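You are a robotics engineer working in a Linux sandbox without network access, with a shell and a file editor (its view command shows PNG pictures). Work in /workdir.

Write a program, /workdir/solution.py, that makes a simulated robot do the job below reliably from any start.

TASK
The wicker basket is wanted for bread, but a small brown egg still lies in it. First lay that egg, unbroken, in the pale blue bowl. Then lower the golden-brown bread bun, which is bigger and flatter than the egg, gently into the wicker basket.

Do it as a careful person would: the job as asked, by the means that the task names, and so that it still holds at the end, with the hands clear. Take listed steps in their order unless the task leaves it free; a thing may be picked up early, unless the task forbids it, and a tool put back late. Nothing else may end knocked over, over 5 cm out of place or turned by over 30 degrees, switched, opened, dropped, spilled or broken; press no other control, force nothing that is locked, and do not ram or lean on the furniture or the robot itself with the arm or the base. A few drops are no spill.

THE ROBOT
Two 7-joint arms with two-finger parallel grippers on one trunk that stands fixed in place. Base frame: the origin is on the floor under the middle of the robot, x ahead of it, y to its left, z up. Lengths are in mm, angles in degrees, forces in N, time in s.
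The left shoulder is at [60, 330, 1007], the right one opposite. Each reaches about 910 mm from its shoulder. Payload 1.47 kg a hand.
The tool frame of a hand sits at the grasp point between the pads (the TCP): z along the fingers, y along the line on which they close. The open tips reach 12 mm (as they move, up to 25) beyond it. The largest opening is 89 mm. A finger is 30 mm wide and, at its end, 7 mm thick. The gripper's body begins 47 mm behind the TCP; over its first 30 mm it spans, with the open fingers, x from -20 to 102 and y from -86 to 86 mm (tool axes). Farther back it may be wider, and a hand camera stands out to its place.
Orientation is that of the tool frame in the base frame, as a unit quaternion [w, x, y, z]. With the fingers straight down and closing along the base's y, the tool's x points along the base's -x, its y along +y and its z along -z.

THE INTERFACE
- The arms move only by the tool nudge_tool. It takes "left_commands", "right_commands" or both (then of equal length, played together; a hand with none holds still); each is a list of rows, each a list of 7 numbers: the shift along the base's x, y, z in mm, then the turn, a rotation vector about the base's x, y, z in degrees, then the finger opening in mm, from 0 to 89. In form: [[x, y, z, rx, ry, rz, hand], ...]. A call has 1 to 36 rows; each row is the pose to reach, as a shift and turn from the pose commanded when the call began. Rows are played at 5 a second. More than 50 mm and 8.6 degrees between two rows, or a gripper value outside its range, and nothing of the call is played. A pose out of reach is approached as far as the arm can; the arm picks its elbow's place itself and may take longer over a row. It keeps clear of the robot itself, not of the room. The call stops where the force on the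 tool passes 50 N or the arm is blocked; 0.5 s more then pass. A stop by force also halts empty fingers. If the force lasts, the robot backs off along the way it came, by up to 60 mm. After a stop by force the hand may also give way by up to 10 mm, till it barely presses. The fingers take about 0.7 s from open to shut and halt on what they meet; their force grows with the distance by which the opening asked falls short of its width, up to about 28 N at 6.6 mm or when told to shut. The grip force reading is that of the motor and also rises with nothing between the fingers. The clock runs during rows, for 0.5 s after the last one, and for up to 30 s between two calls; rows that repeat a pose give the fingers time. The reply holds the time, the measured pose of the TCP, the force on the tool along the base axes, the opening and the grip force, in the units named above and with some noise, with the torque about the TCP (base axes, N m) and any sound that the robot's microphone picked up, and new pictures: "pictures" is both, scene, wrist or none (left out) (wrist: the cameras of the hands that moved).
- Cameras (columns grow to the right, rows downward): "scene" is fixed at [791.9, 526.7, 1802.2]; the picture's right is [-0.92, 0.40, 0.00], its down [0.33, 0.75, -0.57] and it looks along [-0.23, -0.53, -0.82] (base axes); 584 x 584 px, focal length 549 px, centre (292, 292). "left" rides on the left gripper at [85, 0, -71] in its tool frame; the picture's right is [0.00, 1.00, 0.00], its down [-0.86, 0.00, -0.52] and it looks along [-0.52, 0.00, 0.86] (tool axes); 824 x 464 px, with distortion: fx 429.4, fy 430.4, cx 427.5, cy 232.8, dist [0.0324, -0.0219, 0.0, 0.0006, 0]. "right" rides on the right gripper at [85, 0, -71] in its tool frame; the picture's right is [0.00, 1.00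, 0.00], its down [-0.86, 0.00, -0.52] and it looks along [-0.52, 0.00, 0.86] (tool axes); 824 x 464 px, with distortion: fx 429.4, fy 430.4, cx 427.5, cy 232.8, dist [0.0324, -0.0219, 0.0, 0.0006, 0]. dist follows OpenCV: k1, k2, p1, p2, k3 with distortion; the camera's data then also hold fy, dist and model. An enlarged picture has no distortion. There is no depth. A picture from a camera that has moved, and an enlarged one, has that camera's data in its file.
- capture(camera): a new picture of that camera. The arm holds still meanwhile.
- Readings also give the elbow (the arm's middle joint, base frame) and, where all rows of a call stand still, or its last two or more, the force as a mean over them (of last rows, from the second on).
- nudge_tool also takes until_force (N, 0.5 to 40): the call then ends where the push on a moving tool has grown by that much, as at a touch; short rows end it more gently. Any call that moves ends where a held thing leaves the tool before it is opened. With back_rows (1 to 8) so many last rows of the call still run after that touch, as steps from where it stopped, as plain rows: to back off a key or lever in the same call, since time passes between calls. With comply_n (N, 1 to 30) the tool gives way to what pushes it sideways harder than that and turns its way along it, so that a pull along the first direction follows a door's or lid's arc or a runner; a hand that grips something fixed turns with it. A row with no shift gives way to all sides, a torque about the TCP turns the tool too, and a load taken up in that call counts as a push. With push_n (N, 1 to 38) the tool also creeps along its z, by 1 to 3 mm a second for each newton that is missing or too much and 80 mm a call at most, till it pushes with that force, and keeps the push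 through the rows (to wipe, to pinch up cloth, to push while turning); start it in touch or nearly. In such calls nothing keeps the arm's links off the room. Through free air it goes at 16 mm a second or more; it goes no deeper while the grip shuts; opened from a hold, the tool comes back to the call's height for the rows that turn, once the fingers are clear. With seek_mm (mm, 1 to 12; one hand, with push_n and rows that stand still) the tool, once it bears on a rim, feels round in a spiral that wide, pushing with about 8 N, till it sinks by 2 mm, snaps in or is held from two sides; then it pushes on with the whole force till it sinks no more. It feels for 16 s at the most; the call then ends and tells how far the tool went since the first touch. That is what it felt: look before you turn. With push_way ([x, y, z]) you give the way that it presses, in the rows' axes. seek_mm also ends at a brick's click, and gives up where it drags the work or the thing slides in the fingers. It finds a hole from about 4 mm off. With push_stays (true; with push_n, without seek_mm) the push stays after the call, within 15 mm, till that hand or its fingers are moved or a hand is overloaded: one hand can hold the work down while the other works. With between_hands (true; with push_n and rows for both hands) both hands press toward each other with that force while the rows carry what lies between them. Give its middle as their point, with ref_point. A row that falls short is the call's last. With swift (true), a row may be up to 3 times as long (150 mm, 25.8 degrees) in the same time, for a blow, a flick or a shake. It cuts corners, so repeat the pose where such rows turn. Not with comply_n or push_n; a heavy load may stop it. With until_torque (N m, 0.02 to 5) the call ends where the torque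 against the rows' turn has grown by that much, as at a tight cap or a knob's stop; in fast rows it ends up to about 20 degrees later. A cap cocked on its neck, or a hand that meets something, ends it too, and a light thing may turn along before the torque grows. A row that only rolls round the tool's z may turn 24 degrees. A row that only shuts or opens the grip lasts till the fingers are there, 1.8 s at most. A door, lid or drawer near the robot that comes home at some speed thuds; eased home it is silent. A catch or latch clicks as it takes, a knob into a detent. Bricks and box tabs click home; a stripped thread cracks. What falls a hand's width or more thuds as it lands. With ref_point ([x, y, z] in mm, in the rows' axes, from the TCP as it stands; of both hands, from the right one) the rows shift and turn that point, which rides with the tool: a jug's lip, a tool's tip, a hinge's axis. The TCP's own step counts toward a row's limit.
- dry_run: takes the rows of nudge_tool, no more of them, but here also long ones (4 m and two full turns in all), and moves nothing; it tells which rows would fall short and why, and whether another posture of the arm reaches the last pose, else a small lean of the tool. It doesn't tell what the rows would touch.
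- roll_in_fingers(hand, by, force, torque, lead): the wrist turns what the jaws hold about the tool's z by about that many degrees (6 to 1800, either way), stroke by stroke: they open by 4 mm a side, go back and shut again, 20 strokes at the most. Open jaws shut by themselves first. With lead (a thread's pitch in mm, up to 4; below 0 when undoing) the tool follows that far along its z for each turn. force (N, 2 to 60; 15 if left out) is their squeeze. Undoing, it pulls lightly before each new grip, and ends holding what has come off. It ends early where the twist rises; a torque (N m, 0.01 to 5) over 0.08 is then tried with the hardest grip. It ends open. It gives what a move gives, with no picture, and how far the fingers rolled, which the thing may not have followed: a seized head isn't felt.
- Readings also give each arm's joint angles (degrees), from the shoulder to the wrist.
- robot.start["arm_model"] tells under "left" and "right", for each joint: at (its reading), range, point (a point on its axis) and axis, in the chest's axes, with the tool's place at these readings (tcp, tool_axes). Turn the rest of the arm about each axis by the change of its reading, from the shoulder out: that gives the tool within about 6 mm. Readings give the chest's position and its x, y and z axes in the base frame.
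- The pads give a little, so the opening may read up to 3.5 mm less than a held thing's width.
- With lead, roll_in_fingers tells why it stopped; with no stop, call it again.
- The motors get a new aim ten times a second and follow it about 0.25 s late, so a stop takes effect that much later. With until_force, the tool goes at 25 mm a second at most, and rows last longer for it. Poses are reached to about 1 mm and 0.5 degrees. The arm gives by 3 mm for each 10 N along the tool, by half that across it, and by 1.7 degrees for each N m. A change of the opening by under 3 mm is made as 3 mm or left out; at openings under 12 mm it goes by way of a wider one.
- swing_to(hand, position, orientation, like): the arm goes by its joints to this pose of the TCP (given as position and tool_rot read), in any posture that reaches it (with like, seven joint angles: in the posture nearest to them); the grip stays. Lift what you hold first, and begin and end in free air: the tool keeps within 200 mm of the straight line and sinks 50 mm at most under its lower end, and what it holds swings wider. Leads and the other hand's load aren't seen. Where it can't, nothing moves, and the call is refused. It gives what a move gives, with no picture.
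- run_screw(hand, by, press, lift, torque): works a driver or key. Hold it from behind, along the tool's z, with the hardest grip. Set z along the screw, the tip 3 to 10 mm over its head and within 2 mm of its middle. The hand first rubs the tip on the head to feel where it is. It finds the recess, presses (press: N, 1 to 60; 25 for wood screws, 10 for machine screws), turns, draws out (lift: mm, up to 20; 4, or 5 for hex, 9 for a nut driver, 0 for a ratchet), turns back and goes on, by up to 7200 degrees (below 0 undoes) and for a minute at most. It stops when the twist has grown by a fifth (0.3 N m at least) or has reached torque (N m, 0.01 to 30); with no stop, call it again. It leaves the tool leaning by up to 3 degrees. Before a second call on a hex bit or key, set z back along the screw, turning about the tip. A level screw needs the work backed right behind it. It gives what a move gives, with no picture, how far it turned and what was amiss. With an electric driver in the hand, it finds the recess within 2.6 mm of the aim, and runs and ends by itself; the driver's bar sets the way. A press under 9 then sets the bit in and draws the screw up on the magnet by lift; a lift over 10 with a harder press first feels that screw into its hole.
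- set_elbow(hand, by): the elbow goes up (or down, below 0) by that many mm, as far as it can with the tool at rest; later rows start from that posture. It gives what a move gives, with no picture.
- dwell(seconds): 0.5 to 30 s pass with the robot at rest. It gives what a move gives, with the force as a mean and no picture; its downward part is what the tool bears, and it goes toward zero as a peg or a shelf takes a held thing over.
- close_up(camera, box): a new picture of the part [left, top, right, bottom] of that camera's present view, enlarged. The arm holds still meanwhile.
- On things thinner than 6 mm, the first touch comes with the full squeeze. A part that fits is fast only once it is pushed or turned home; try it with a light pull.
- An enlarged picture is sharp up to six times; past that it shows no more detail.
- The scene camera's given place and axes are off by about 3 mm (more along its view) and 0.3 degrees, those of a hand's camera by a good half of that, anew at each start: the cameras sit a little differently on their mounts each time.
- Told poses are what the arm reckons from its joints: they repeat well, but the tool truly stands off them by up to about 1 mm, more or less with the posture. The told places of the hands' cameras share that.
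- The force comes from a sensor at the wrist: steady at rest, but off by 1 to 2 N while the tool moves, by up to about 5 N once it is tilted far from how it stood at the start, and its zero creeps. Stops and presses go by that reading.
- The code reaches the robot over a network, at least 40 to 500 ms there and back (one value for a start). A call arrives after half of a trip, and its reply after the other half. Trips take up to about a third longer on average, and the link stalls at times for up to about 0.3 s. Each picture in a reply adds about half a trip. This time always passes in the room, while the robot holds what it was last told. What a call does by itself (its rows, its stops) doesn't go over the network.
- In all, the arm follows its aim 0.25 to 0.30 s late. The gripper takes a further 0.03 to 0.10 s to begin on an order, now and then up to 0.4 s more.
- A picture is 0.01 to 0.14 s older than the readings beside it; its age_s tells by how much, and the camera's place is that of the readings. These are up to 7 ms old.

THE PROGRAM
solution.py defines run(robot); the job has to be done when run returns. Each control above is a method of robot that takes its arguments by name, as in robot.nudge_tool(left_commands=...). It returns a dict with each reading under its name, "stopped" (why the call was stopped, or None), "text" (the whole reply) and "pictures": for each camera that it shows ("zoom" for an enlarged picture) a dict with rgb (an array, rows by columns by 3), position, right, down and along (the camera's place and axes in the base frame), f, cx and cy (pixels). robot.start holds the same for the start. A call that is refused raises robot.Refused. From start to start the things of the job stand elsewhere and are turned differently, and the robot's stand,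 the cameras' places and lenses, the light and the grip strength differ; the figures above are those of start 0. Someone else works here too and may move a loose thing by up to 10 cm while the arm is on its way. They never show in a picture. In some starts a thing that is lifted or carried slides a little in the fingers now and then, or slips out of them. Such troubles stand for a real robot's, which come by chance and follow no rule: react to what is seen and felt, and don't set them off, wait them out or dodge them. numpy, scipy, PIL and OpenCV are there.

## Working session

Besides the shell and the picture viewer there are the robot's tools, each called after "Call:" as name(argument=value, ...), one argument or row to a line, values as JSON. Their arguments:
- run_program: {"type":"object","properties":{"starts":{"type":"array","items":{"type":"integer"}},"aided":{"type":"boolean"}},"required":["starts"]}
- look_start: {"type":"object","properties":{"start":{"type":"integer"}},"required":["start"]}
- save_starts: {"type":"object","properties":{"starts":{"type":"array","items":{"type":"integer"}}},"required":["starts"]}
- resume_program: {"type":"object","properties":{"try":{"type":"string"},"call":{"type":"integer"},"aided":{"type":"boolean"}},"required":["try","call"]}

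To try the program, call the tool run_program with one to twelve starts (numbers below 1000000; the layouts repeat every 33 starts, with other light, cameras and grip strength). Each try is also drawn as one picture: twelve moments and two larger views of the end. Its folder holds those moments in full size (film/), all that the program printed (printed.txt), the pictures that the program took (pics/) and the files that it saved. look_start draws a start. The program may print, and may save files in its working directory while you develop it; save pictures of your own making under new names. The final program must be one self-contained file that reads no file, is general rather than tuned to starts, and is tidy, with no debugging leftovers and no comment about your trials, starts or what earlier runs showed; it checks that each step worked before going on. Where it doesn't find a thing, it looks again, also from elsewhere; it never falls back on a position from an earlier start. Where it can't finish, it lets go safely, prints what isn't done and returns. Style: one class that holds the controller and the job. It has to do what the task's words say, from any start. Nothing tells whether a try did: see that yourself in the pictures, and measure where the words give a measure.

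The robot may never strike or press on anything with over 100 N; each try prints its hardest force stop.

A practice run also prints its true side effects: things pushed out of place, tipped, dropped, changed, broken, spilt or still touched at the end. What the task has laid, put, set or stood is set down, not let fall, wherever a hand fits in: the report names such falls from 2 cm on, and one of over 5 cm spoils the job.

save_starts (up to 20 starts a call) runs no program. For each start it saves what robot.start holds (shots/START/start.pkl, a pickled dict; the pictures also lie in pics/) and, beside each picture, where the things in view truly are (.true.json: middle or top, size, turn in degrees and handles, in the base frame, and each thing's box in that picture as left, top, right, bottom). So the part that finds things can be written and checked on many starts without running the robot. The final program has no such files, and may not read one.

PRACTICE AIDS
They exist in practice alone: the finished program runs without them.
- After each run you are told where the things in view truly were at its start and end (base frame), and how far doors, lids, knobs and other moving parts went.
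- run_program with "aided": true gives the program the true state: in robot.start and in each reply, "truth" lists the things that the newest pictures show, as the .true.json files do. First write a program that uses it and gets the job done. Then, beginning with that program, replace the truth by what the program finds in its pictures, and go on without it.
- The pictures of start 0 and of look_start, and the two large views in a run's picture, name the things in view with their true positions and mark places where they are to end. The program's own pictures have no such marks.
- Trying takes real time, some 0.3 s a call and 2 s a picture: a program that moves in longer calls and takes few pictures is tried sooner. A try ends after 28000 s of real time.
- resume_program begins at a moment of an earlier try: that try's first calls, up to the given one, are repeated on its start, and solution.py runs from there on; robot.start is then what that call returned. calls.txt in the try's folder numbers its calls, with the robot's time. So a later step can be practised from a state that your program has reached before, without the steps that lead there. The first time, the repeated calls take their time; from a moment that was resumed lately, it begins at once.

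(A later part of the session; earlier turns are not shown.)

View /workdir/dev/a.png

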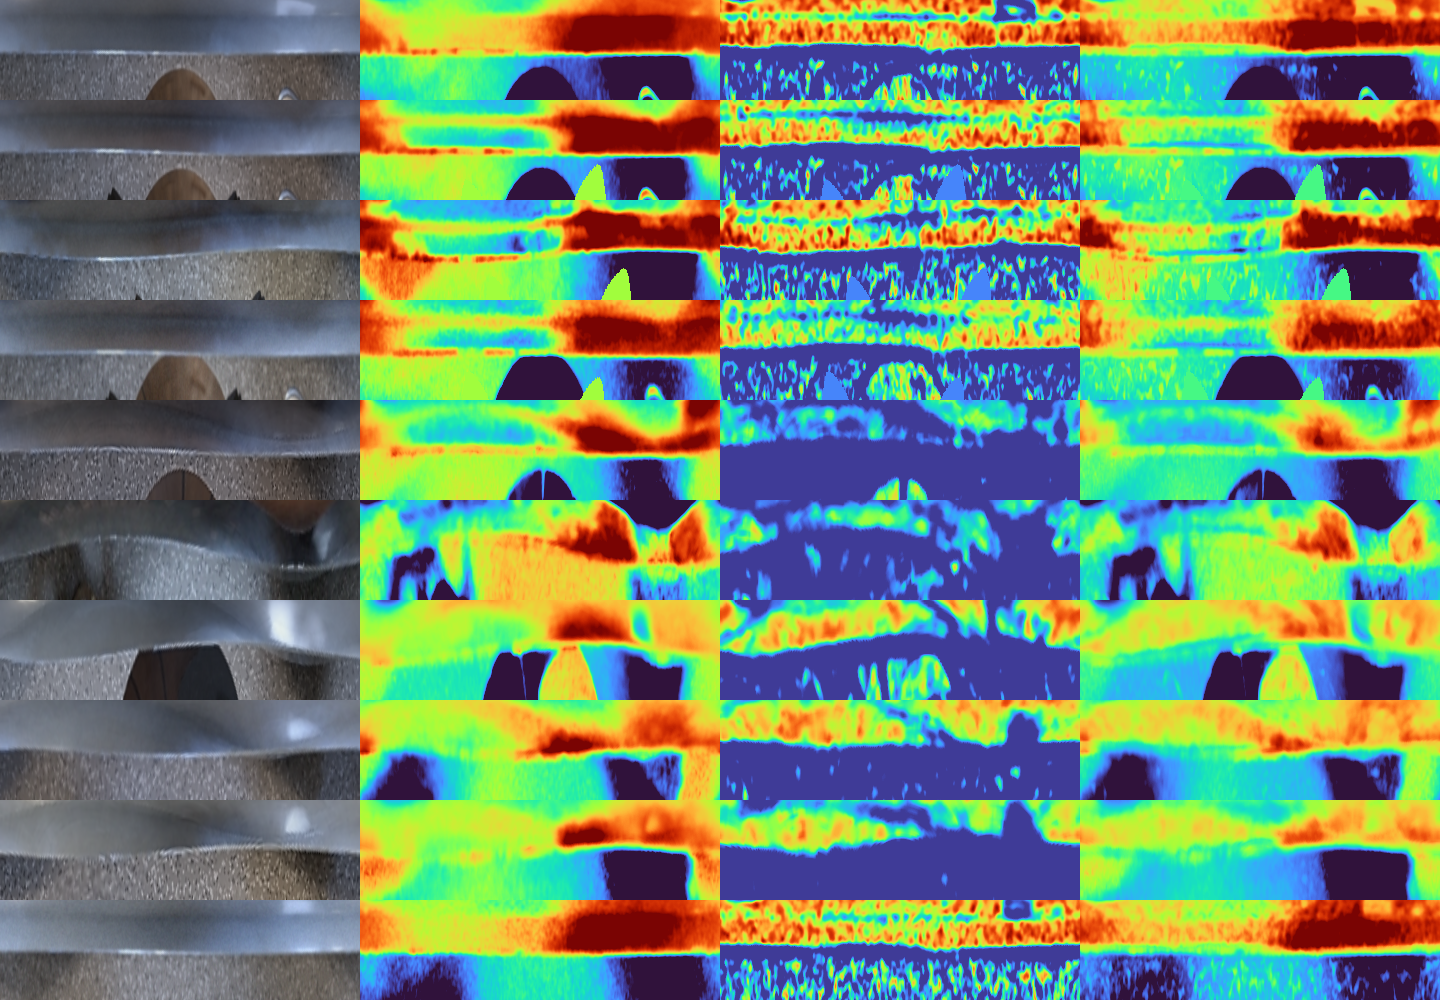

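```bash
cd /workdir; ls; ls src dev runs; wc -l src/*; cat src/a_head.py src/b_geom.py
```

```text
dev
mk_aided.sh
pics
runs
shots
solution.py
src
start0
dev:
a.png
b.png
base.py
data.py
e_bun.py
ev.py
fm.py
grip.png
kin.py
lib.py
logs.py
m2.py
mont.py
plan0.py
pol.py
rep.py
rep2.py
scenes0.png
scenes1.png
scenes2.png
sheet.py
show.py
st.py
t1.py
t2.py
t3.py
tab.py

runs:
003_start0
004_start0
005_start0
006_start0
007_start0
008_start0
009_start0
010_start7
011_start0
011_start7
012_start1
013_start10
013_start12
013_start14
013_start15
013_start17
013_start18
013_start19
013_start20
013_start27
013_start28
013_start3
013_start32

src:
a_head.py
b_geom.py
c_vision.py
d_job.py
dev_aided.py
dev_truth.py
   52 src/a_head.py
  263 src/b_geom.py
  163 src/c_vision.py
  410 src/d_job.py
    9 src/dev_aided.py
   41 src/dev_truth.py
  938 total
"""Lay the egg from the wicker basket in the blue bowl, then lower the bun into the basket.

Lengths are in mm and angles in degrees. A pose is a pair (position, rotation matrix) in the base
frame; a layout maps the name of each thing to a dict with its middle ("at") and its outline.
"""
import cv2
import numpy as np
from scipy import ndimage
from scipy.spatial.transform import Rotation, Slerp

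HANDS = ("left", "right")
THINGS = ("basket", "bowl", "bun", "egg")
UP = np.array([0.0, 0.0, 1.0])

# The worktop and the things on it. Vessels are given as a section (radius, height over the top).
WORKTOP = 910.0
SECTION = {
    "basket": [(0, 0), (88, 0), (105, 25), (120, 52), (122, 101), (104, 101), (104, 75), (102, 55),
               (91, 35), (82, 20), (76, 4), (0, 4)],
    "bowl": [(0, 0), (36, 0), (52, 17), (62, 49), (56, 49), (45, 22), (38, 10), (0, 10)],
}
FLOOR = {"basket": 4.0, "bowl": 10.0}
RIM_RADIUS = {"basket": 113.0, "bowl": 59.0}
RIM_HEIGHT = {"basket": 101.0, "bowl": 49.0}
HALF_SIZE = {"egg": (28.5, 21.5, 21.5), "bun": (41.0, 39.5, 19.0)}

# How the hand treats the two loose things: opening on the way in, squeeze, opening to let go.
OPEN_TO_TAKE = {"egg": 58.0, "bun": 89.0}
SQUEEZE = {"egg": 3.5, "bun": 12.0}
OPEN_TO_LEAVE = {"egg": 52.0, "bun": 88.0}
SAG = {"egg": 0.0, "bun": 5.0}          # how far a thing sinks in the fingers once it is lifted
TIP_GAP = {"egg": 9.0, "bun": 4.0}      # how high the finger tips stay over a thing's support
TRAVEL_HEIGHT = WORKTOP + 160.0
ENOUGH_ROOM = 9.0           # wanted gap between the hand and its surroundings
LEAST_ROOM = 2.0
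EASY_REACH = 762.0          # from the shoulder; up to here the leaning hand clears the basket's rim

# The arm and the hand's camera.
WRIST_BACK, WRIST_ASIDE, ARM_LENGTH = 247.0, 76.0, 642.0
CAMERA_AT = np.array([85.0, 0.0, -71.0])
CAMERA_ALONG = np.array([-0.518, 0.0, 0.855])


# How the things look. A tint weighs log(red / green) and log(green / blue) so that the thing stands
# out from what may lie behind it, by about CONTRAST or more; TINT_RANGE bounds the tint of the thing itself.
TINT = {"basket": (1.0, 1.0, 0.0), "bowl": (-1.0, -1.0, -0.1), "bun": (-0.4, 1.0, -0.02), "egg": (1.0, -0.6, 0.0)}
CONTRAST = {"basket": 0.08, "bowl": 0.05, "bun": 0.07, "egg": 0.05}
LEAST_TINT = {"basket": -0.1, "bowl": -0.15, "bun": 0.08, "egg": 0.12}
SEARCH_RING = {"basket": (112, 137), "bowl": (52, 72), "bun": (29, 54), "egg": (13, 40)}
PROFILE = {"basket": [(88, 2), (104, 25), (118, 52), (123, 88), (119, 98)], "bowl": [(36, 2), (50, 18), (62, 47)]}
ROUGHNESS = {"basket": 4.5, "bowl": 2.0, "bun": 2.2, "egg": 1.8}
SEARCH_AREA = ((465, 1120), (-620, 520))

# ---------------------------------------------------------------------------------------------
# Geometry of the hand and the things
# ---------------------------------------------------------------------------------------------

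def unit(v):
    return v / np.maximum(np.linalg.norm(v, axis=-1, keepdims=True), 1e-9)


def heading(angle):
    return np.array([np.cos(np.radians(angle)), np.sin(np.radians(angle)), 0.0 * angle])


def bearing(v):
    return float(np.degrees(np.arctan2(v[1], v[0])))


def apart(a, b):
    """Distance between two places, seen from above."""
    return float(np.hypot(a[0] - b[0], a[1] - b[1]))


def at_height(point, z):
    return np.array([point[0], point[1], z], float)


def leaning(toward, lean, roll=0.0):
    """Tool axes with the fingers leaning from straight down toward a bearing, camera on top."""
    angles = np.stack(np.broadcast_arrays(toward, -np.asarray(lean, float), roll), -1)
    return Rotation.from_euler("ZYZ", angles, degrees=True).as_matrix() @ np.diag([1.0, -1.0, -1.0])


def tip_reach(opening):
    """How far the finger tips lie beyond the TCP."""
    return np.sqrt(55.0 ** 2 - (opening / 2 - 9.0) ** 2) - 30.0


def box_edges(low, high):
    axes = [np.linspace(a, b, int(np.ceil((b - a) / 10)) + 1) for a, b in zip(low, high)]
    grid = np.stack(np.meshgrid(*axes), -1).reshape(-1, 3)
    return grid[(np.isclose(grid, low) | np.isclose(grid, high)).sum(1) >= 2]


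def finger_parts(opening):
    """Points on the plate, the rib and the knuckle of the finger on the tool's +y side."""
    tip, side = tip_reach(opening), opening / 2
    swing = np.arcsin((side - 9.0) / 55.0) + np.radians(26.5)
    knuckle = (35 + 56 * np.sin(swing), -91 + 56 * np.cos(swing))
    link = np.vstack([np.linspace((side + 14, tip - 42), knuckle, 5), np.linspace(knuckle, (45, -90), 5)])
    return [box_edges((-16, side, tip - 40), (16, side + 7, tip)),
            box_edges((-9, side + 7, tip - 45), (9, side + 13, tip - 9)),
            np.vstack([np.c_[np.full(len(link), x), link] for x in (-7.0, 7.0)])]


def finger_points(opening):
    one = np.vstack(finger_parts(opening))
    return np.vstack([one, one * (1, -1, 1)])


def body_points():
    """Points on the gripper's body, the forearm's end, the side box and the camera (tool axes)."""
    turn = np.linspace(0, 2 * np.pi, 20, endpoint=False)
    rings = []
    for z in [*range(-48, -150, -12), *range(-160, -280, -25)]:
        taper = min((-z - 48) / 100, 1.0)
        c, s = (np.sign(v) * np.abs(v) ** (0.4 + 0.5 * taper) for v in (np.cos(turn), np.sin(turn)))
        x = c * np.where(c > 0, 28 + 12 * taper, 21 + 19 * taper)
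        rings.append(np.c_[x, s * (50 - 3 * taper), np.full(len(turn), z)])
    return np.vstack([*rings, box_edges((-56, -16, -120), (-32, 16, -84)),
                      box_edges((73, -13, -100), (108, 13, -68))])


def distance_table(section):
    """Signed distance to a vessel's wall, by height and radius."""
    solid = cv2.fillPoly(np.zeros((400, 400), np.uint8), [np.array(section, np.int32)], 1)
    return ndimage.distance_transform_edt(1 - solid) - ndimage.distance_transform_edt(solid)


BODY = body_points()
DISTANCE = {name: distance_table(section) for name, section in SECTION.items()}


def gap_to_things(points, layout, but):
    """Distance from each point to the worktop or the nearest thing other than `but`."""
    height = points[..., 2] - WORKTOP
    gap = height
    for name, thing in layout.items():
        if name == but:
            continue
        radius = np.hypot(points[..., 0] - thing["at"][0], points[..., 1] - thing["at"][1])
        if name in DISTANCE:
            cell = (np.clip(v + 0.5, 0, 399).astype(int) for v in (height, radius))
            gap = np.minimum(gap, DISTANCE[name][tuple(cell)])
        else:
            wide, _, high = HALF_SIZE[name]
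            aside = np.maximum(radius - wide + high, 0)
            gap = np.minimum(gap, np.hypot(aside, points[..., 2] - thing["at"][2]) - high)
    return gap


def wrist_place(shoulder, position, rotation):
    """Where the wrist lies when it is turned as near to the shoulder as the tool's pose allows."""
    along = rotation[..., 2]
    behind = position - WRIST_BACK * along
    back = shoulder - behind
    return behind + WRIST_ASIDE * unit(back - along * (back * along).sum(-1, keepdims=True))


def overreach(shoulder, position, rotation):
    return np.linalg.norm(wrist_place(shoulder, position, rotation) - shoulder, axis=-1) - ARM_LENGTH


def lean_into_reach(shoulder, position, rotation):
    """The rotations, leaned away from the shoulder by just as much as the positions need."""
    hinge = unit(np.cross(position - shoulder, UP))
    for _ in range(12):
        short = np.clip(overreach(shoulder, position, rotation), 0, 20)
        if short.max() < 0.2:
            break
        rotation = Rotation.from_rotvec(hinge * short[..., None] / 4.5, degrees=True).as_matrix() @ rotation
    return rotation


def way_up(rotation):
    """The steepest way up that runs along the pads, scaled to a rise of one."""
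    closing = rotation[..., 1]
    way = UP - closing * closing[..., 2:]
    return way / way[..., 2:]


def vessel_around(layout, point):
    """Name of the vessel that a place lies in, or None."""
    for name in SECTION:
        if name in layout and apart(layout[name]["at"], point) < RIM_RADIUS[name] - 12:
            return name
    return None


def resting_height(name, vessel):
    return WORKTOP + FLOOR.get(vessel, 0.0) + HALF_SIZE[name][2]


def width_across(thing, direction):
    """Width of an egg or a bun along horizontal directions."""
    axis = heading(thing["turn"])
    along = (unit(direction * (1, 1, 0)) * axis).sum(-1) ** 2
    return 2 * np.sqrt(thing["half"][0] ** 2 * along + thing["half"][1] ** 2 * (1 - along))


def grip_offset(name, rotation, width):
    """Where a thing's middle lies in the tool's axes when the pads reach as far round it as they may."""
    rise_x, rise_y, sink = np.abs(np.moveaxis(rotation[..., 2, :], -1, 0))
    x = -10.0 * rotation[..., 2, 0]
    corner = (16 - np.abs(x)) * rise_x + (width / 2 + 7) * rise_y
    overlap = np.clip((HALF_SIZE[name][2] - TIP_GAP[name] - corner) / sink, 10.0, 15.0)
    return np.stack([x, 0 * x, tip_reach(width) - overlap], -1)


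def plan_pose(shoulder, layout, name, middle, hold=None):
    """The best way for the hand to take a thing at `middle`, or to set it down there.

    `hold` describes the grip on a thing that is to be set down. The result holds the pose, the room
    that the hand has on its way in and a cost; it is None where nothing is within reach.
    """
    grid = np.array([(side, lean, roll) for lean in range(0, 58, 3) for roll in range(-120, 121, 10)
                     for side in (range(-60, 61, 15) if lean else [0])], float)
    side, lean, roll = grid.T
    rotation = leaning(bearing(middle - shoulder) + side, lean, roll - side)
    closing = rotation[:, :, 1]
    slant = np.degrees(np.arcsin(np.abs(closing[:, 2])))
    cost = 0.08 * lean + 0.12 * slant + 0.012 * np.abs(roll)
    if hold is None:
        opening, width = OPEN_TO_TAKE[name], 2 * HALF_SIZE[name][1] - SQUEEZE[name] * (name == "bun")
        offset = grip_offset(name, rotation, width)
        excess = width_across(layout[name], closing) - 2 * min(layout[name]["half"])
        cost += excess * (1.5 if name == "egg" else 0.2)
        usable = (excess < 3.0) | (name == "bun")
    else:
        opening, width, offset = OPEN_TO_LEAVE[name], hold["width"], hold["offset"] + (0, 0, SAG[name])
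        tipped = np.degrees(np.arccos(np.clip(rotation[:, 2, :] @ hold["up"], -1, 1)))
        cost += 0.08 * tipped
        usable = tipped < 40
    position = middle - (rotation @ offset[..., None])[..., 0]
    usable &= (slant < (13 if name == "egg" else 6)) & (overreach(shoulder, position, rotation) < 0)
    if not usable.any():
        return None
    pick = np.flatnonzero(usable)[np.argsort(cost[usable])[:350]]
    position, rotation, cost = position[pick], rotation[pick], cost[pick]

    points = np.vstack([BODY, finger_points(opening), finger_points(width)])
    tips = points[:, 2] > -14
    room = np.full(len(pick), np.inf)
    for rise in (0, 12, 26, 42, 60, 80):
        there = position + rise * way_up(rotation)
        turned = lean_into_reach(shoulder, there, rotation)
        gap = gap_to_things(there[:, None] + points @ turned.transpose(0, 2, 1), layout, name)
        gap[:, tips] += 9.0 if rise < 20 else 4.0
        wrist = wrist_place(shoulder, there, turned)[:, None]
        forearm = wrist + np.linspace(0, 0.25, 4)[:, None] * (shoulder + 250 * UP - wrist)
        room = np.minimum(room, np.minimum(gap.min(1), gap_to_things(forearm, layout, name).min(1) - 65))
    cost = cost - np.minimum(room, 13.0) - 0.15 * np.minimum(room, 25.0)
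    best = np.argmin(cost)
    return {"position": position[best], "rotation": rotation[best], "room": room[best], "cost": cost[best]}


def with_basket_moved(layout, shift):
    """The layout after the basket, with what lies in it, has slid by `shift`."""
    return {name: {**thing, "at": thing["at"] + shift}
            if name == "basket" or vessel_around(layout, thing["at"]) == "basket" else thing
            for name, thing in layout.items()}


def room_to_slide(layout, shift):
    """The least gap between the sliding basket's rim and the things beside it."""
    path = layout["basket"]["at"] + np.linspace(0.1, 1, 10)[:, None] * shift
    radius = {"bowl": 62.0, "bun": HALF_SIZE["bun"][0], "egg": HALF_SIZE["egg"][0]}
    gaps = [min(apart(p, thing["at"]) for p in path) - 122.0 - radius[name] for name, thing in layout.items()
            if name != "basket" and vessel_around(layout, thing["at"]) != "basket"]
    return min(gaps, default=np.inf)


def shift_into_reach(shoulder, layout, point):
    """The shortest free slide of the basket that brings a point in it within easy reach, or None."""
    options = []
    for turn in range(-50, 51, 10):
        way = heading(bearing(shoulder - point) + turn)
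        length = next((d for d in range(25, 200, 5) if apart(point + d * way, shoulder) < EASY_REACH - 6), None)
        if length is not None and (room := room_to_slide(layout, length * way)) > 8:
            options.append((length - 1.5 * min(room, 45), turn, length * way))
    return min(options)[2] if options else None


def plan_rim_grip(shoulder, middle, shift):
    """The most upright pose that grips the basket's rim and stays in reach while it slides."""
    near = bearing(shoulder - middle)
    for lean in range(24, 57, 2):
        for angle in (60, -60, 50, -50, 70, -70, 40, -40):
            position = at_height(middle + RIM_RADIUS["basket"] * heading(near + angle), WORKTOP + 95)
            rotation = leaning(near + angle + np.sign(angle) * 90, lean)
            if max(overreach(shoulder, p, rotation) for p in (position, position + shift)) < -5:
                return position, rotation
    return None


def view_pose(shoulder, target, distance):
    """A pose from which the hand's camera looks at a place from as nearly above as the arm allows."""
    for lean in range(31, 70, 2):
        rotation = leaning(bearing(target - shoulder), lean)
        position = target - rotation @ (distance * CAMERA_ALONG + CAMERA_AT)
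        position[2] = max(position[2], TRAVEL_HEIGHT)
        if overreach(shoulder, position, rotation) < -3:
            break
    return position, rotation


def has_changed(before, after, place, name):
    """Whether the things near a place now lie differently enough to call for a new plan."""
    for other, thing in after.items():
        if other in before and min(apart(thing["at"], place), apart(before[other]["at"], place)) < 260:
            if apart(thing["at"], before[other]["at"]) > (5 if other == name or other in SECTION else 15):
                return True
    return name == "egg" and abs((after[name]["turn"] - before[name]["turn"] + 90) % 180 - 90) > 12
```

```bash
cd /workdir; cat src/c_vision.py
```

```text
# ---------------------------------------------------------------------------------------------
# Finding the things in a picture
# ---------------------------------------------------------------------------------------------

NORMALS = heading(np.arange(0, 360, 5.0)).T


def to_pixels(view, points):
    local = (points - view["position"]) @ view["axes"].T
    return local[..., :2] / np.where(local[..., 2:] > 5, local[..., 2:], np.nan) * view["focal"] + view["centre"]


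def ellipsoid(half):
    tilt = np.radians(np.arange(-80, 81, 8.0))[:, None, None]
    return ((np.cos(tilt) * NORMALS + np.sin(tilt) * UP) * half).reshape(-1, 3)


def make_view(picture, cover=()):
    """A picture as a pinhole camera's log colour ratios; NaN where the point clouds in `cover` hide it."""
    view = {"position": np.array(picture["position"], float),
            "axes": np.array([picture[axis] for axis in ("right", "down", "along")], float),
            "focal": np.array([picture["f"], picture.get("fy", picture["f"])], float),
            "centre": np.array([picture["cx"], picture["cy"]], float)}
    rgb = picture["rgb"].astype(np.float32)
    seen = np.ones(rgb.shape[:2], np.uint8)
    if picture.get("dist") is not None:
        matrix = np.r_[np.c_[np.diag(view["focal"]), view["centre"]], [[0, 0, 1]]]
        rgb, seen = (cv2.undistort(v, matrix, np.array(picture["dist"], float)) for v in (rgb, seen))
    for cloud in cover:
        pixels = to_pixels(view, cloud)
        hull = cv2.convexHull(pixels[np.isfinite(pixels[:, 0])].astype(np.int32))
        cv2.fillConvexPoly(seen, hull, 0)
        cv2.polylines(seen, [hull], True, 0, 12)
    pixel = (view["position"][2] - WORKTOP) / view["focal"][0]
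    blur = float(np.clip(0.8 / pixel, 0.6, 1.8))
    logs = np.log(cv2.GaussianBlur(rgb, (0, 0), blur) + 6)
    light = logs.mean(2)
    grain = np.abs(light - cv2.GaussianBlur(light, (0, 0), 1.5 * blur))
    disc = cv2.getStructuringElement(cv2.MORPH_ELLIPSE, (2 * round(2.4 + 2.4 * blur) + 1,) * 2)
    grain = np.log(cv2.erode(cv2.GaussianBlur(grain, (0, 0), 0.6 + blur), disc) + 0.001)
    view["cues"] = np.dstack([logs[..., :2] - logs[..., 1:], np.clip(grain - np.median(grain), -1.5, 0.2)])
    view["cues"][cv2.erode(seen, np.ones((3, 3))) == 0] = np.nan
    return view


def tint_at(view, name, points):
    """The tint that marks a thing, as seen at an array of points in the room; NaN where unseen."""
    pixels = np.nan_to_num(to_pixels(view, points), nan=-9.0).clip(-9, 9999).astype(np.float32)
    cues = cv2.remap(view["cues"], pixels.reshape(len(points), -1, 2), None, cv2.INTER_LINEAR,
                     borderMode=cv2.BORDER_CONSTANT, borderValue=(np.nan,) * 3)
    return (cues @ np.float32(TINT[name])).reshape(points.shape[:-1])


def likely_places(view, name, count=3, cell=3.0):
    """The places on the worktop round which a thing's tint ends in a ring of its size."""
    inner, outer = SEARCH_RING[name]
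    margin = int(outer / cell) + 1
    x, y = (np.arange(low - margin * cell, high + margin * cell, cell) for low, high in SEARCH_AREA)
    level = WORKTOP + (RIM_HEIGHT[name] - 5 if name in SECTION else HALF_SIZE[name][2] + 3)
    tint = tint_at(view, name, np.stack(np.broadcast_arrays(x[:, None], y, level), -1))
    rows, columns = np.array(tint.shape) - 2 * margin
    total, seen = np.zeros((2, rows, columns), np.float32)
    for normal in NORMALS[::2, :2]:
        (a, b), (c, d) = (margin + np.round(normal * radius / cell).astype(int) for radius in (inner, outer))
        step = tint[a:a + rows, b:b + columns] - tint[c:c + rows, d:d + columns]
        total += np.nan_to_num(np.clip(step / (2 * CONTRAST[name]), -0.5, 1))
        seen += np.isfinite(step)
    score = cv2.GaussianBlur(total / (seen + 9), (0, 0), 1.0)
    peaks = np.argwhere((score == ndimage.maximum_filter(score, 13)) & (score > 0.25))
    peaks = peaks[np.argsort(-score[tuple(peaks.T)])[:count]]
    return [np.array([x[i + margin], y[j + margin], 0.0]) for i, j in peaks]


def outline(view, name, thing):
    """For each of the NORMALS, the point of a thing that lies on its outline as the camera sees it."""
    if name in SECTION:
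        points = at_height(thing["at"], WORKTOP) + np.vstack([r * NORMALS + z * UP for r, z in PROFILE[name]])
    else:
        turn = Rotation.from_euler("z", thing["turn"], degrees=True)
        points = thing["at"] + turn.apply(ellipsoid((*thing["half"], HALF_SIZE[name][2])))
    rays = points - view["position"]
    return points[np.argmax((rays / -rays[:, 2:]) @ NORMALS.T, axis=0)]


def edge_offsets(view, name, points, reach, window):
    """How far out from each outline point the thing's tint drops most steeply, and by how much."""
    pitch = window / 4
    offsets = np.arange(-round(reach / pitch) - 4, round(reach / pitch) + 5) * pitch
    across = np.cross(NORMALS, UP)[:, None, None] * np.linspace(-0.5, 0.5, 3)[:, None] * window
    tint = tint_at(view, name, points[:, None, None] + NORMALS[:, None, None] * offsets[:, None, None] + across)
    drop = ndimage.correlate1d(tint.mean(2), np.r_[np.ones(4), 0, -np.ones(4)] / 4, axis=1)[:, 4:-4]
    offsets = offsets[4:-4]
    seen = np.isfinite(drop[:, np.abs(offsets) <= window]).all(1)
    best = np.argmax(np.nan_to_num(drop, nan=-9.0) * (1 - 0.4 * (offsets / reach) ** 2), axis=1)
    return offsets[best], np.where(seen, drop[np.arange(len(best)), best], np.nan)


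def behind_basket(view, points, layout):
    if "basket" not in layout:
        return np.zeros(len(points), bool)
    rays = view["position"] - points
    sight = points[:, None] + (rays / rays[:, 2:])[:, None] * np.arange(8, 100, 4.0)[:, None]
    return gap_to_things(sight, {"basket": layout["basket"]}, None).min(1) < 3


def fit_thing(view, name, place, layout):
    """Fit a thing's outline to the picture from a first guess. The result tells how well it matches."""
    angle = np.arctan2(NORMALS[:, 1], NORMALS[:, 0])
    terms = np.c_[NORMALS[:, :2], np.ones(len(angle)), np.cos(2 * angle), np.sin(2 * angle)]
    stiffness = np.diag([0.01, 0.01, 12, 1e4, 1e4] if name in SECTION else [0.01, 0.01, 3, 0.6, 0.6])
    pixel = np.linalg.norm(at_height(place, WORKTOP) - view["position"]) / view["focal"][0]
    tolerance = np.hypot(ROUGHNESS[name], 0.8 * pixel)
    thing, shape = {"at": place}, np.zeros(3)
    for reach in (20, 14, 10, 8, 8):
        if name in SECTION:
            thing["at"] = at_height(thing["at"], WORKTOP + RIM_HEIGHT[name] / 2)
        else:
            radius, oval = np.mean(HALF_SIZE[name][:2]) + shape[0], min(np.hypot(*shape[1:]), 8.0)
            thing = {"at": at_height(thing["at"], resting_height(name, vessel_around(layout, thing["at"]))),
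                     "half": (radius + oval, radius - oval), "turn": bearing(shape[1:]) / 2}
        points = outline(view, name, thing)
        offset, drop = edge_offsets(view, name, points, reach + pixel, max(2 * pixel, 1.2 * ROUGHNESS[name]))
        seen = np.isfinite(drop) & ~(behind_basket(view, points, layout) & (name != "basket"))
        strength = np.where(seen, np.clip(drop / CONTRAST[name] - 0.4, 0, 1), 0)
        offset -= shape[0] * (name in SECTION)
        prior, change = np.r_[0, 0, shape], np.zeros(5)
        for scale in np.geomspace(reach, tolerance, 8):
            weighted = terms.T * strength / (1 + ((offset - terms @ change) / scale) ** 2) ** 2
            change = np.linalg.solve(weighted @ terms + stiffness, weighted @ offset - stiffness @ prior)
        thing["at"] = thing["at"] + np.r_[change[:2], 0]
        shape = shape + change[2:]
        if abs(shape[0]) > 9:
            return None
    bands = (terms @ change)[:, None] + tolerance * np.array([-3.5, -2.5, -1.5, 1.5, 2.5, 3.5])
    inside, outside = tint_at(view, name, points[:, None] + bands[..., None] * NORMALS[:, None]).reshape(-1, 2, 3).mean(2).T
    matched = (strength > 0.3) & (np.abs(offset - terms @ change) < 1.5 * tolerance)
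    matched &= ~(inside < np.fmax(outside + 0.5 * CONTRAST[name], LEAST_TINT[name]))
    footing = 0.6 * SEARCH_RING[name][0]
    if matched.sum() < 10 or not all(low + footing < v < high - footing for v, (low, high) in zip(thing["at"], SEARCH_AREA)):
        return None
    spread = np.linalg.eigvalsh(np.cov(NORMALS[matched, :2].T, bias=True))[0]
    error = 1 + 2.6 * pixel + tolerance / np.sqrt(matched.sum() * spread + 0.1)
    return {**thing, "share": matched.mean(), "match": matched.sum() / seen.sum(), "error": error, "spread": spread, "size": shape[0]}


def find_things(view, names, layout):
    """The things that a view shows. Less of an outline will do for a thing that lies where it lay."""
    found = {}
    for name in names:
        known = {**layout, **found}
        fits = []
        for place in likely_places(view, name) + ([known[name]["at"]] if name in known else []):
            fit = fit_thing(view, name, place, known)
            if fit is None or name == "bowl" and "basket" in known and apart(fit["at"], known["basket"]["at"]) < 150:
                continue
            stayed = name in known and apart(fit["at"], known[name]["at"]) < 15
            if fit["share"] * fit["match"] > (0.25 if stayed else 0.42) and fit["match"] > 0.62:
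                fits.append(fit)
        if fits:
            found[name] = max(fits, key=lambda fit: fit["share"])
    return found
```

```bash
cd /workdir; sed -n 1,420p src/d_job.py
```

```text
# ---------------------------------------------------------------------------------------------
# The controller and the job
# ---------------------------------------------------------------------------------------------

class EggAndBun:
    """Moves the arms, keeps track of the four things and does the job step by step."""

    def __init__(self, robot):
        self.robot = robot
        self.state = robot.start
        self.models = robot.start["arm_model"]
        chest = np.array(robot.start["chest position"])
        self.shoulder = {hand: chest + self.models[hand]["point"][0] for hand in HANDS}
        self.aim = {hand: self.pose(hand) for hand in HANDS}
        self.opening = {hand: 89.0 for hand in HANDS}
        self.place = {hand: "start" for hand in HANDS}
        self.layout = {}
        self.hold = None
        self.basket_moved = np.zeros(3)

    # ----- moving -----

    def pose(self, hand):
        w, x, y, z = self.state[f"{hand}_tool_rot"]
        return np.array(self.state[f"{hand}_position"]), Rotation.from_quat([x, y, z, w]).as_matrix()

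    def follow(self, hand, positions, rotations, **options):
        """Play poses as rows. True if the hand got to the last one without a stop."""
        for first in range(0, len(positions), 35):
            origin, axes = self.aim[hand]
            shifts = positions[first:first + 35] - origin
            turns = Rotation.from_matrix(rotations[first:first + 35] @ axes.T).as_rotvec(degrees=True)
            rows = np.c_[shifts, turns, np.full(len(shifts), self.opening[hand])].tolist()
            self.state = self.robot.nudge_tool(**{f"{hand}_commands": rows + rows[-1:]}, **options)
            self.aim[hand] = (origin + shifts[-1], rotations[first + len(rows) - 1])
            position, rotation = self.pose(hand)
            askew = np.degrees(Rotation.from_matrix(rotation @ self.aim[hand][1].T).magnitude())
            if self.state["stopped"] or np.linalg.norm(position - self.aim[hand][0]) > 5 or askew > 3:
                self.aim[hand] = (position, rotation)
                return False
        return True

    def move(self, hand, position, rotation=None, step=28.0, ease=True, **options):
        """Go straight to a pose, at most `step` mm a row, leaning the hand where the reach needs it."""
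        origin, axes = self.aim[hand]
        ends = Rotation.from_matrix([axes, axes if rotation is None else rotation])
        angle = np.degrees((ends[1] * ends[0].inv()).magnitude())
        count = max(np.linalg.norm(position - origin) / step, angle / 6.0, 1.0)
        part = np.linspace(0, 1, int(np.ceil(count * (np.pi / 2 if ease else 1))) + 1)[1:]
        if ease:
            part = (1 - np.cos(np.pi * part)) / 2
        positions = origin + part[:, None] * (position - origin)
        rotations = lean_into_reach(self.shoulder[hand], positions, Slerp([0, 1], ends)(part).as_matrix())
        return self.follow(hand, positions, rotations, **options)

    def set_fingers(self, hand, opening):
        self.opening[hand] = float(np.clip(opening, 0, 89))
        position, rotation = self.aim[hand]
        for _ in range(2):
            if self.follow(hand, np.array([position] * 2), np.array([rotation] * 2)):
                break

    def finger_reading(self, hand):
        return self.state[f"{hand}_grip_width"], self.state[f"{hand}_finger_force"]

    def swing(self, hand, position, rotation):
        """Go through free air by the joints, into the posture with the elbow on top."""
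        sense = np.sign(self.models[hand]["axis"][0][2])
        reach = apart(position, self.shoulder[hand])
        like = [sense * bearing(position - self.shoulder[hand]), np.interp(reach, (280, 750), (-38, 30)), 0,
                np.interp(reach, (280, 750), (110, 60)), 0, 75, 0]
        x, y, z, w = Rotation.from_matrix(rotation).as_quat()
        try:
            self.state = self.robot.swing_to(hand=hand, position=position.tolist(), like=[float(v) for v in like],
                                             orientation=[float(v) for v in (w, x, y, z)])
        except self.robot.Refused:
            return self.move(hand, position, rotation)
        self.aim[hand] = self.pose(hand)
        return not self.state["stopped"]

    def rise(self, hand, height=TRAVEL_HEIGHT):
        """Draw the hand up along its pads to the height at which it clears everything."""
        for _ in range(3):
            position, rotation = self.aim[hand]
            if position[2] > height - 3:
                return
            self.move(hand, position + (height - position[2]) * way_up(rotation), step=16)

    def park(self, hand):
        """Take the hand back beside the trunk, out of the other's way and the scene camera's view."""
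        if self.place[hand] == "parked":
            return
        self.rise(hand, TRAVEL_HEIGHT + 70)
        outward = 10 * np.sign(self.shoulder[hand][1])
        self.swing(hand, at_height(self.shoulder[hand] + 285 * heading(outward), WORKTOP + 310), leaning(outward, 10))
        self.place[hand] = "parked"

    def travel(self, hand, position, rotation):
        """Go to a pose over the worktop, above everything that stands on it."""
        self.park(HANDS[hand == "left"])
        if self.place[hand] != "out":
            self.place[hand] = "out"
            entry = view_pose(self.shoulder[hand], at_height(position, WORKTOP + 100), 310)
            if not self.swing(hand, *entry):
                return False
        self.rise(hand)
        if np.linalg.norm(position - self.aim[hand][0]) < 1 and np.allclose(rotation, self.aim[hand][1], atol=0.01):
            return True
        return self.move(hand, position, rotation, step=24 if self.hold else 40)

    def hover(self, hand, position, rotation):
        """Go to the top of the way down to a pose."""
        return self.travel(hand, position + (TRAVEL_HEIGHT - position[2]) * way_up(rotation), rotation)

    # ----- looking -----

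    def look(self, camera, names=THINGS):
        """Take a picture and update the layout from it. Returns the names of the things it showed."""
        picture = self.robot.capture(camera=camera)["pictures"][camera]
        return self.read(picture, camera, names)

    def read(self, picture, camera, names):
        hand = None if camera == "scene" else (*self.pose(camera), self.finger_reading(camera)[0], self.hold)
        names = [name for name in names if not (self.hold and self.hold["name"] == name)]
        found = find_things(picture, names, self.layout, hand)
        self.layout.update(found)
        return set(found)

    def nearer_hand(self, point):
        return min(HANDS, key=lambda hand: apart(point, self.shoulder[hand]))

    def inspect(self, hand, name):
        """Look at a thing from above with a hand's camera, following it if it has been moved."""
        for _ in range(3):
            place = self.layout[name]["at"]
            around = vessel_around(self.layout, place)
            if around == "basket":
                target, distance = at_height(self.layout["basket"]["at"], WORKTOP + 100), 310
            else:
                target, distance = place, 330
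            self.travel(hand, *view_pose(self.shoulder[hand], target, distance))
            if name not in self.look(hand):
                return False
            if apart(self.layout[name]["at"], place) < 45:
                break
        return True

    def survey(self, wanted):
        """Find things with the scene camera, and search with the hands for those it doesn't show."""
        for hand in HANDS:
            if self.place[hand] == "out":
                self.park(hand)
        missing = set(wanted) - self.look("scene")
        for name in [name for name in THINGS if name in missing and name in self.layout]:
            if self.inspect(self.nearer_hand(self.layout[name]["at"]), name):
                missing.discard(name)
        if "egg" in missing:
            for vessel in [name for name in SECTION if name in self.layout]:
                hand = self.nearer_hand(self.layout[vessel]["at"])
                if missing and self.inspect(hand, vessel):
                    missing -= self.look(hand)
        for hand, turn, reach in [(hand, turn, reach) for hand in HANDS for turn in (0, 28) for reach in (560, 780)]:
            if missing:
                way = heading(-turn * np.sign(self.shoulder[hand][1]))
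                target = at_height(self.shoulder[hand] + reach * way, WORKTOP)
                self.travel(hand, *view_pose(self.shoulder[hand], target, 450))
                missing -= self.look(hand)
        if missing:
            raise RuntimeError("can't find the " + " or the ".join(sorted(missing)))

    def lies_in(self, name, vessel):
        return vessel_around(self.layout, self.layout[name]["at"]) == vessel

    def holding(self, hand):
        """Whether the thing is still between the fingers."""
        if self.hold["name"] == "egg":
            width, force = self.finger_reading(hand)
            return force > 4 and width > self.opening[hand] + 0.3
        picture = self.robot.capture(camera=hand)["pictures"][hand]
        return bun_in_fingers(picture, *self.pose(hand), self.hold)

    # ----- the basket -----

    def slide_basket(self, hand, shift):
        """Grip the basket's rim and slide it over the worktop by `shift`."""
        for _ in range(4):
            before = self.layout["basket"]["at"]
            grip = plan_rim_grip(self.shoulder[hand], before, shift)
            if grip is None or room_to_slide(self.layout, shift) < 0:
                return
            self.opening[hand] = 46.0
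            if not self.hover(hand, *grip) or "basket" not in self.look(hand):
                return
            if apart(self.layout["basket"]["at"], before) < 8:
                break
        else:
            return
        position, rotation = grip[0] + self.layout["basket"]["at"] - before, grip[1]
        if self.move(hand, position, rotation, step=8, until_force=5):
            for opening in (22, 9):
                self.set_fingers(hand, opening)
            if self.finger_reading(hand)[1] > 5:
                start = self.pose(hand)[0]
                self.move(hand, self.aim[hand][0] + shift, step=6, until_force=14)
                slid = (self.pose(hand)[0] - start) * (1, 1, 0)
                self.layout = with_basket_moved(self.layout, slid)
                self.basket_moved += slid
            self.set_fingers(hand, 46)
        self.rise(hand)

    def return_basket(self):
        """Slide the basket back to where it stood before it was drawn nearer."""
        for _ in range(4):
            if np.linalg.norm(self.basket_moved) < 15:
                return
            hand = self.nearer_hand(self.layout["basket"]["at"] - self.basket_moved)
            if not self.inspect(hand, "basket"):
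                self.survey(["basket"])
                continue
            share = next((k for k in (1, 0.8, 0.6, 0.4) if room_to_slide(self.layout, -k * self.basket_moved) > 0), 0)
            if share:
                self.slide_basket(hand, -share * self.basket_moved)

    # ----- taking and setting down -----

    def plan_set_down(self, hand, layout, name, vessel, hold):
        """Plan for the middle of a vessel, or a little nearer where that gives the hand more room."""
        middle = at_height(layout[vessel]["at"], resting_height(name, vessel))
        return plan_pose(self.shoulder[hand], layout, name, middle, hold)

    def choose_hand(self, name, vessel):
        """The hand for a transfer, and the slide of the basket that it needs first (or None)."""
        options = []
        for hand in HANDS:
            shoulder = self.shoulder[hand]
            shifts = [None]
            point = self.layout[name if self.lies_in(name, "basket") else vessel]["at"]
            if vessel_around(self.layout, point) == "basket" and apart(point, shoulder) > EASY_REACH + 5:
                shift = shift_into_reach(shoulder, self.layout, point)
                if shift is not None and plan_rim_grip(shoulder, self.layout["basket"]["at"], shift):
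                    shifts.append(shift)
            for shift in shifts:
                layout = self.layout if shift is None else with_basket_moved(self.layout, shift)
                take = plan_pose(shoulder, layout, name, layout[name]["at"])
                leave = take and self.plan_set_down(hand, layout, name, vessel, self.grip_of(name, take))
                if leave and (room := min(take["room"], leave["room"])) >= LEAST_ROOM:
                    cost = take["cost"] + leave["cost"] + 3 * max(ENOUGH_ROOM - room, 0)
                    cost += 0 if shift is None else 6 + 0.02 * np.linalg.norm(shift)
                    options.append((cost, hand, shift))
        if not options:
            return None, None
        return min(options, key=lambda option: option[0])[1:]

    def grip_of(self, name, plan):
        """How the hand will hold a thing that it takes by a plan."""
        thing, rotation = self.layout[name], plan["rotation"]
        width = 2 * HALF_SIZE[name][1] if name == "egg" else width_across(thing, rotation[:, 1]) - SQUEEZE[name]
        return {"name": name, "width": float(width), "offset": grip_offset(name, rotation, width), "up": rotation[2]}

    def approach(self, hand, name, watched, make_plan, stages):
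        """Come down toward a planned pose in stages, starting afresh when the target has moved.

        `watched` is the thing that is aimed at, and `stages` are the heights over the pose at which
        it is looked at again. Returns the plan, with the hand at the last stage, or None.
        """
        for _ in range(5):
            plan = make_plan()
            if plan is None or plan["room"] < LEAST_ROOM:
                return None
            rotation, planned_for = plan["rotation"], dict(self.layout)
            if not self.hover(hand, plan["position"], rotation):
                return None
            for height in (*stages, None):
                if self.hold and not self.holding(hand):
                    return None
                if watched not in self.look(hand):
                    self.rise(hand)
                    if self.hold and not self.holding(hand) or not self.refind(hand, watched):
                        return None
                    break
                if has_changed(planned_for, self.layout, plan["position"], name):
                    self.rise(hand)
                    break
                position = plan["position"] + (self.layout[watched]["at"] - planned_for[watched]["at"]) * (1, 1, 0)
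                if height is None:
                    return {**plan, "position": position}
                if not self.move(hand, position + height * way_up(rotation), rotation, step=10, until_force=5):
                    return None
        return None

    def refind(self, hand, name):
        """Look again for a thing that is not where it was: from the fixed camera, then from above."""
        return name in self.look("scene", [name]) or self.inspect(hand, name)

    def take(self, hand, name):
        """Take the egg or the bun and lift it. True if it is then in the hand."""
        self.opening[hand] = OPEN_TO_TAKE[name]
        plan = self.approach(hand, name, name, lambda: plan_pose(self.shoulder[hand], self.layout, name,
                                                                 self.layout[name]["at"]), stages=[45])
        if plan is None or not self.move(hand, plan["position"], plan["rotation"], step=6, until_force=4):
            self.rise(hand)
            return False
        hold = self.grip_of(name, plan)
        if name == "egg":
            for opening in hold["width"] + np.array([6.0, 0.0, -SQUEEZE[name], -2 * SQUEEZE[name]]):
                self.set_fingers(hand, opening)
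                if self.finger_reading(hand)[1] > 10:
                    break
        else:
            self.set_fingers(hand, hold["width"] + SQUEEZE[name])
            self.set_fingers(hand, hold["width"])
        self.hold = hold
        position, rotation = self.aim[hand]
        if self.holding(hand) and self.move(hand, position + 15 * way_up(rotation), step=4) and self.holding(hand):
            self.rise(hand)
            if self.holding(hand):
                return True
        self.let_go(hand)
        return False

    def lower_to_rest(self, hand, position, rotation):
        """Lower what the hand holds slowly onto its support; `position` is where it should get there."""
        way = way_up(rotation)
        if not self.move(hand, position + 16 * way, rotation, step=6, until_force=4) and not self.holding(hand):
            return
        beyond = 7.0 if self.hold["name"] == "egg" else 3.0
        for _ in range(2):
            if self.move(hand, position - beyond * way, rotation, step=0.8, ease=False, until_force=2):
                return
            if self.aim[hand][0][2] < position[2] + 3:
                return

    def let_go(self, hand):
        self.set_fingers(hand, OPEN_TO_LEAVE[self.hold["name"]])
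        self.hold = None
        self.rise(hand)

    def set_down(self, hand, vessel):
        """Carry the held thing to a vessel and set it down in it. True if it was let go there."""
        name = self.hold["name"]
        for _ in range(3):
            plan = self.approach(hand, name, vessel, lambda: self.plan_set_down(hand, self.layout, name, vessel, self.hold),
                                 stages=[45] if vessel == "bowl" else [])
            if plan is not None:
                self.lower_to_rest(hand, plan["position"], plan["rotation"])
            if not self.holding(hand):
                self.let_go(hand)
                return False
            if plan is not None and self.aim[hand][0][2] < plan["position"][2] + 18:
                self.layout[name] = {**self.layout[name], "at": at_height(self.layout[vessel]["at"],
                                                                          resting_height(name, vessel))}
                self.let_go(hand)
                return True
            self.rise(hand)
        self.put_back(hand)
        return False

    def put_back(self, hand):
        """Set the held thing down where it was taken from."""
        name = self.hold["name"]
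        self.look("scene")
        place = self.layout[name]["at"]
        if name == "egg":
            place = self.layout["basket"]["at"]
        middle = at_height(place, resting_height(name, vessel_around(self.layout, place)))
        plan = plan_pose(self.shoulder[hand], self.layout, name, middle, self.hold)
        if plan is not None and self.hover(hand, plan["position"], plan["rotation"]):
            self.lower_to_rest(hand, plan["position"], plan["rotation"])
        self.let_go(hand)

    # ----- the job -----

    def transfer(self, name, vessel):
        """Bring a thing into a vessel and see it lie there, trying again after any mishap."""
        lost = False
        for _ in range(10):
            if lost:
                self.survey([name, vessel])
            lost = True
            hand, shift = self.choose_hand(name, vessel)
            if hand is None:
                continue
            if not self.inspect(hand, vessel) or not self.inspect(hand, name):
                continue
            again, shift = self.choose_hand(name, vessel)
            if again != hand:
                lost = False
            elif shift is not None:
                self.slide_basket(hand, shift)
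                lost = False
            elif self.take(hand, name) and self.set_down(hand, vessel):
                if self.inspect(hand, name) and self.lies_in(name, vessel):
                    print(f"The {name} lies in the {vessel}.")
                    return
        raise RuntimeError(f"can't get the {name} into the {vessel}")

    def run(self):
        steps = [("egg", "bowl"), ("bun", "basket")]
        self.survey(THINGS)
        for name, vessel in steps:
            self.transfer(name, vessel)
        self.return_basket()
        for hand in HANDS:
            self.park(hand)
        print(self.look("scene"), [self.lies_in(*step) for step in steps])


def run(robot):
    EggAndBun(robot).run()
```

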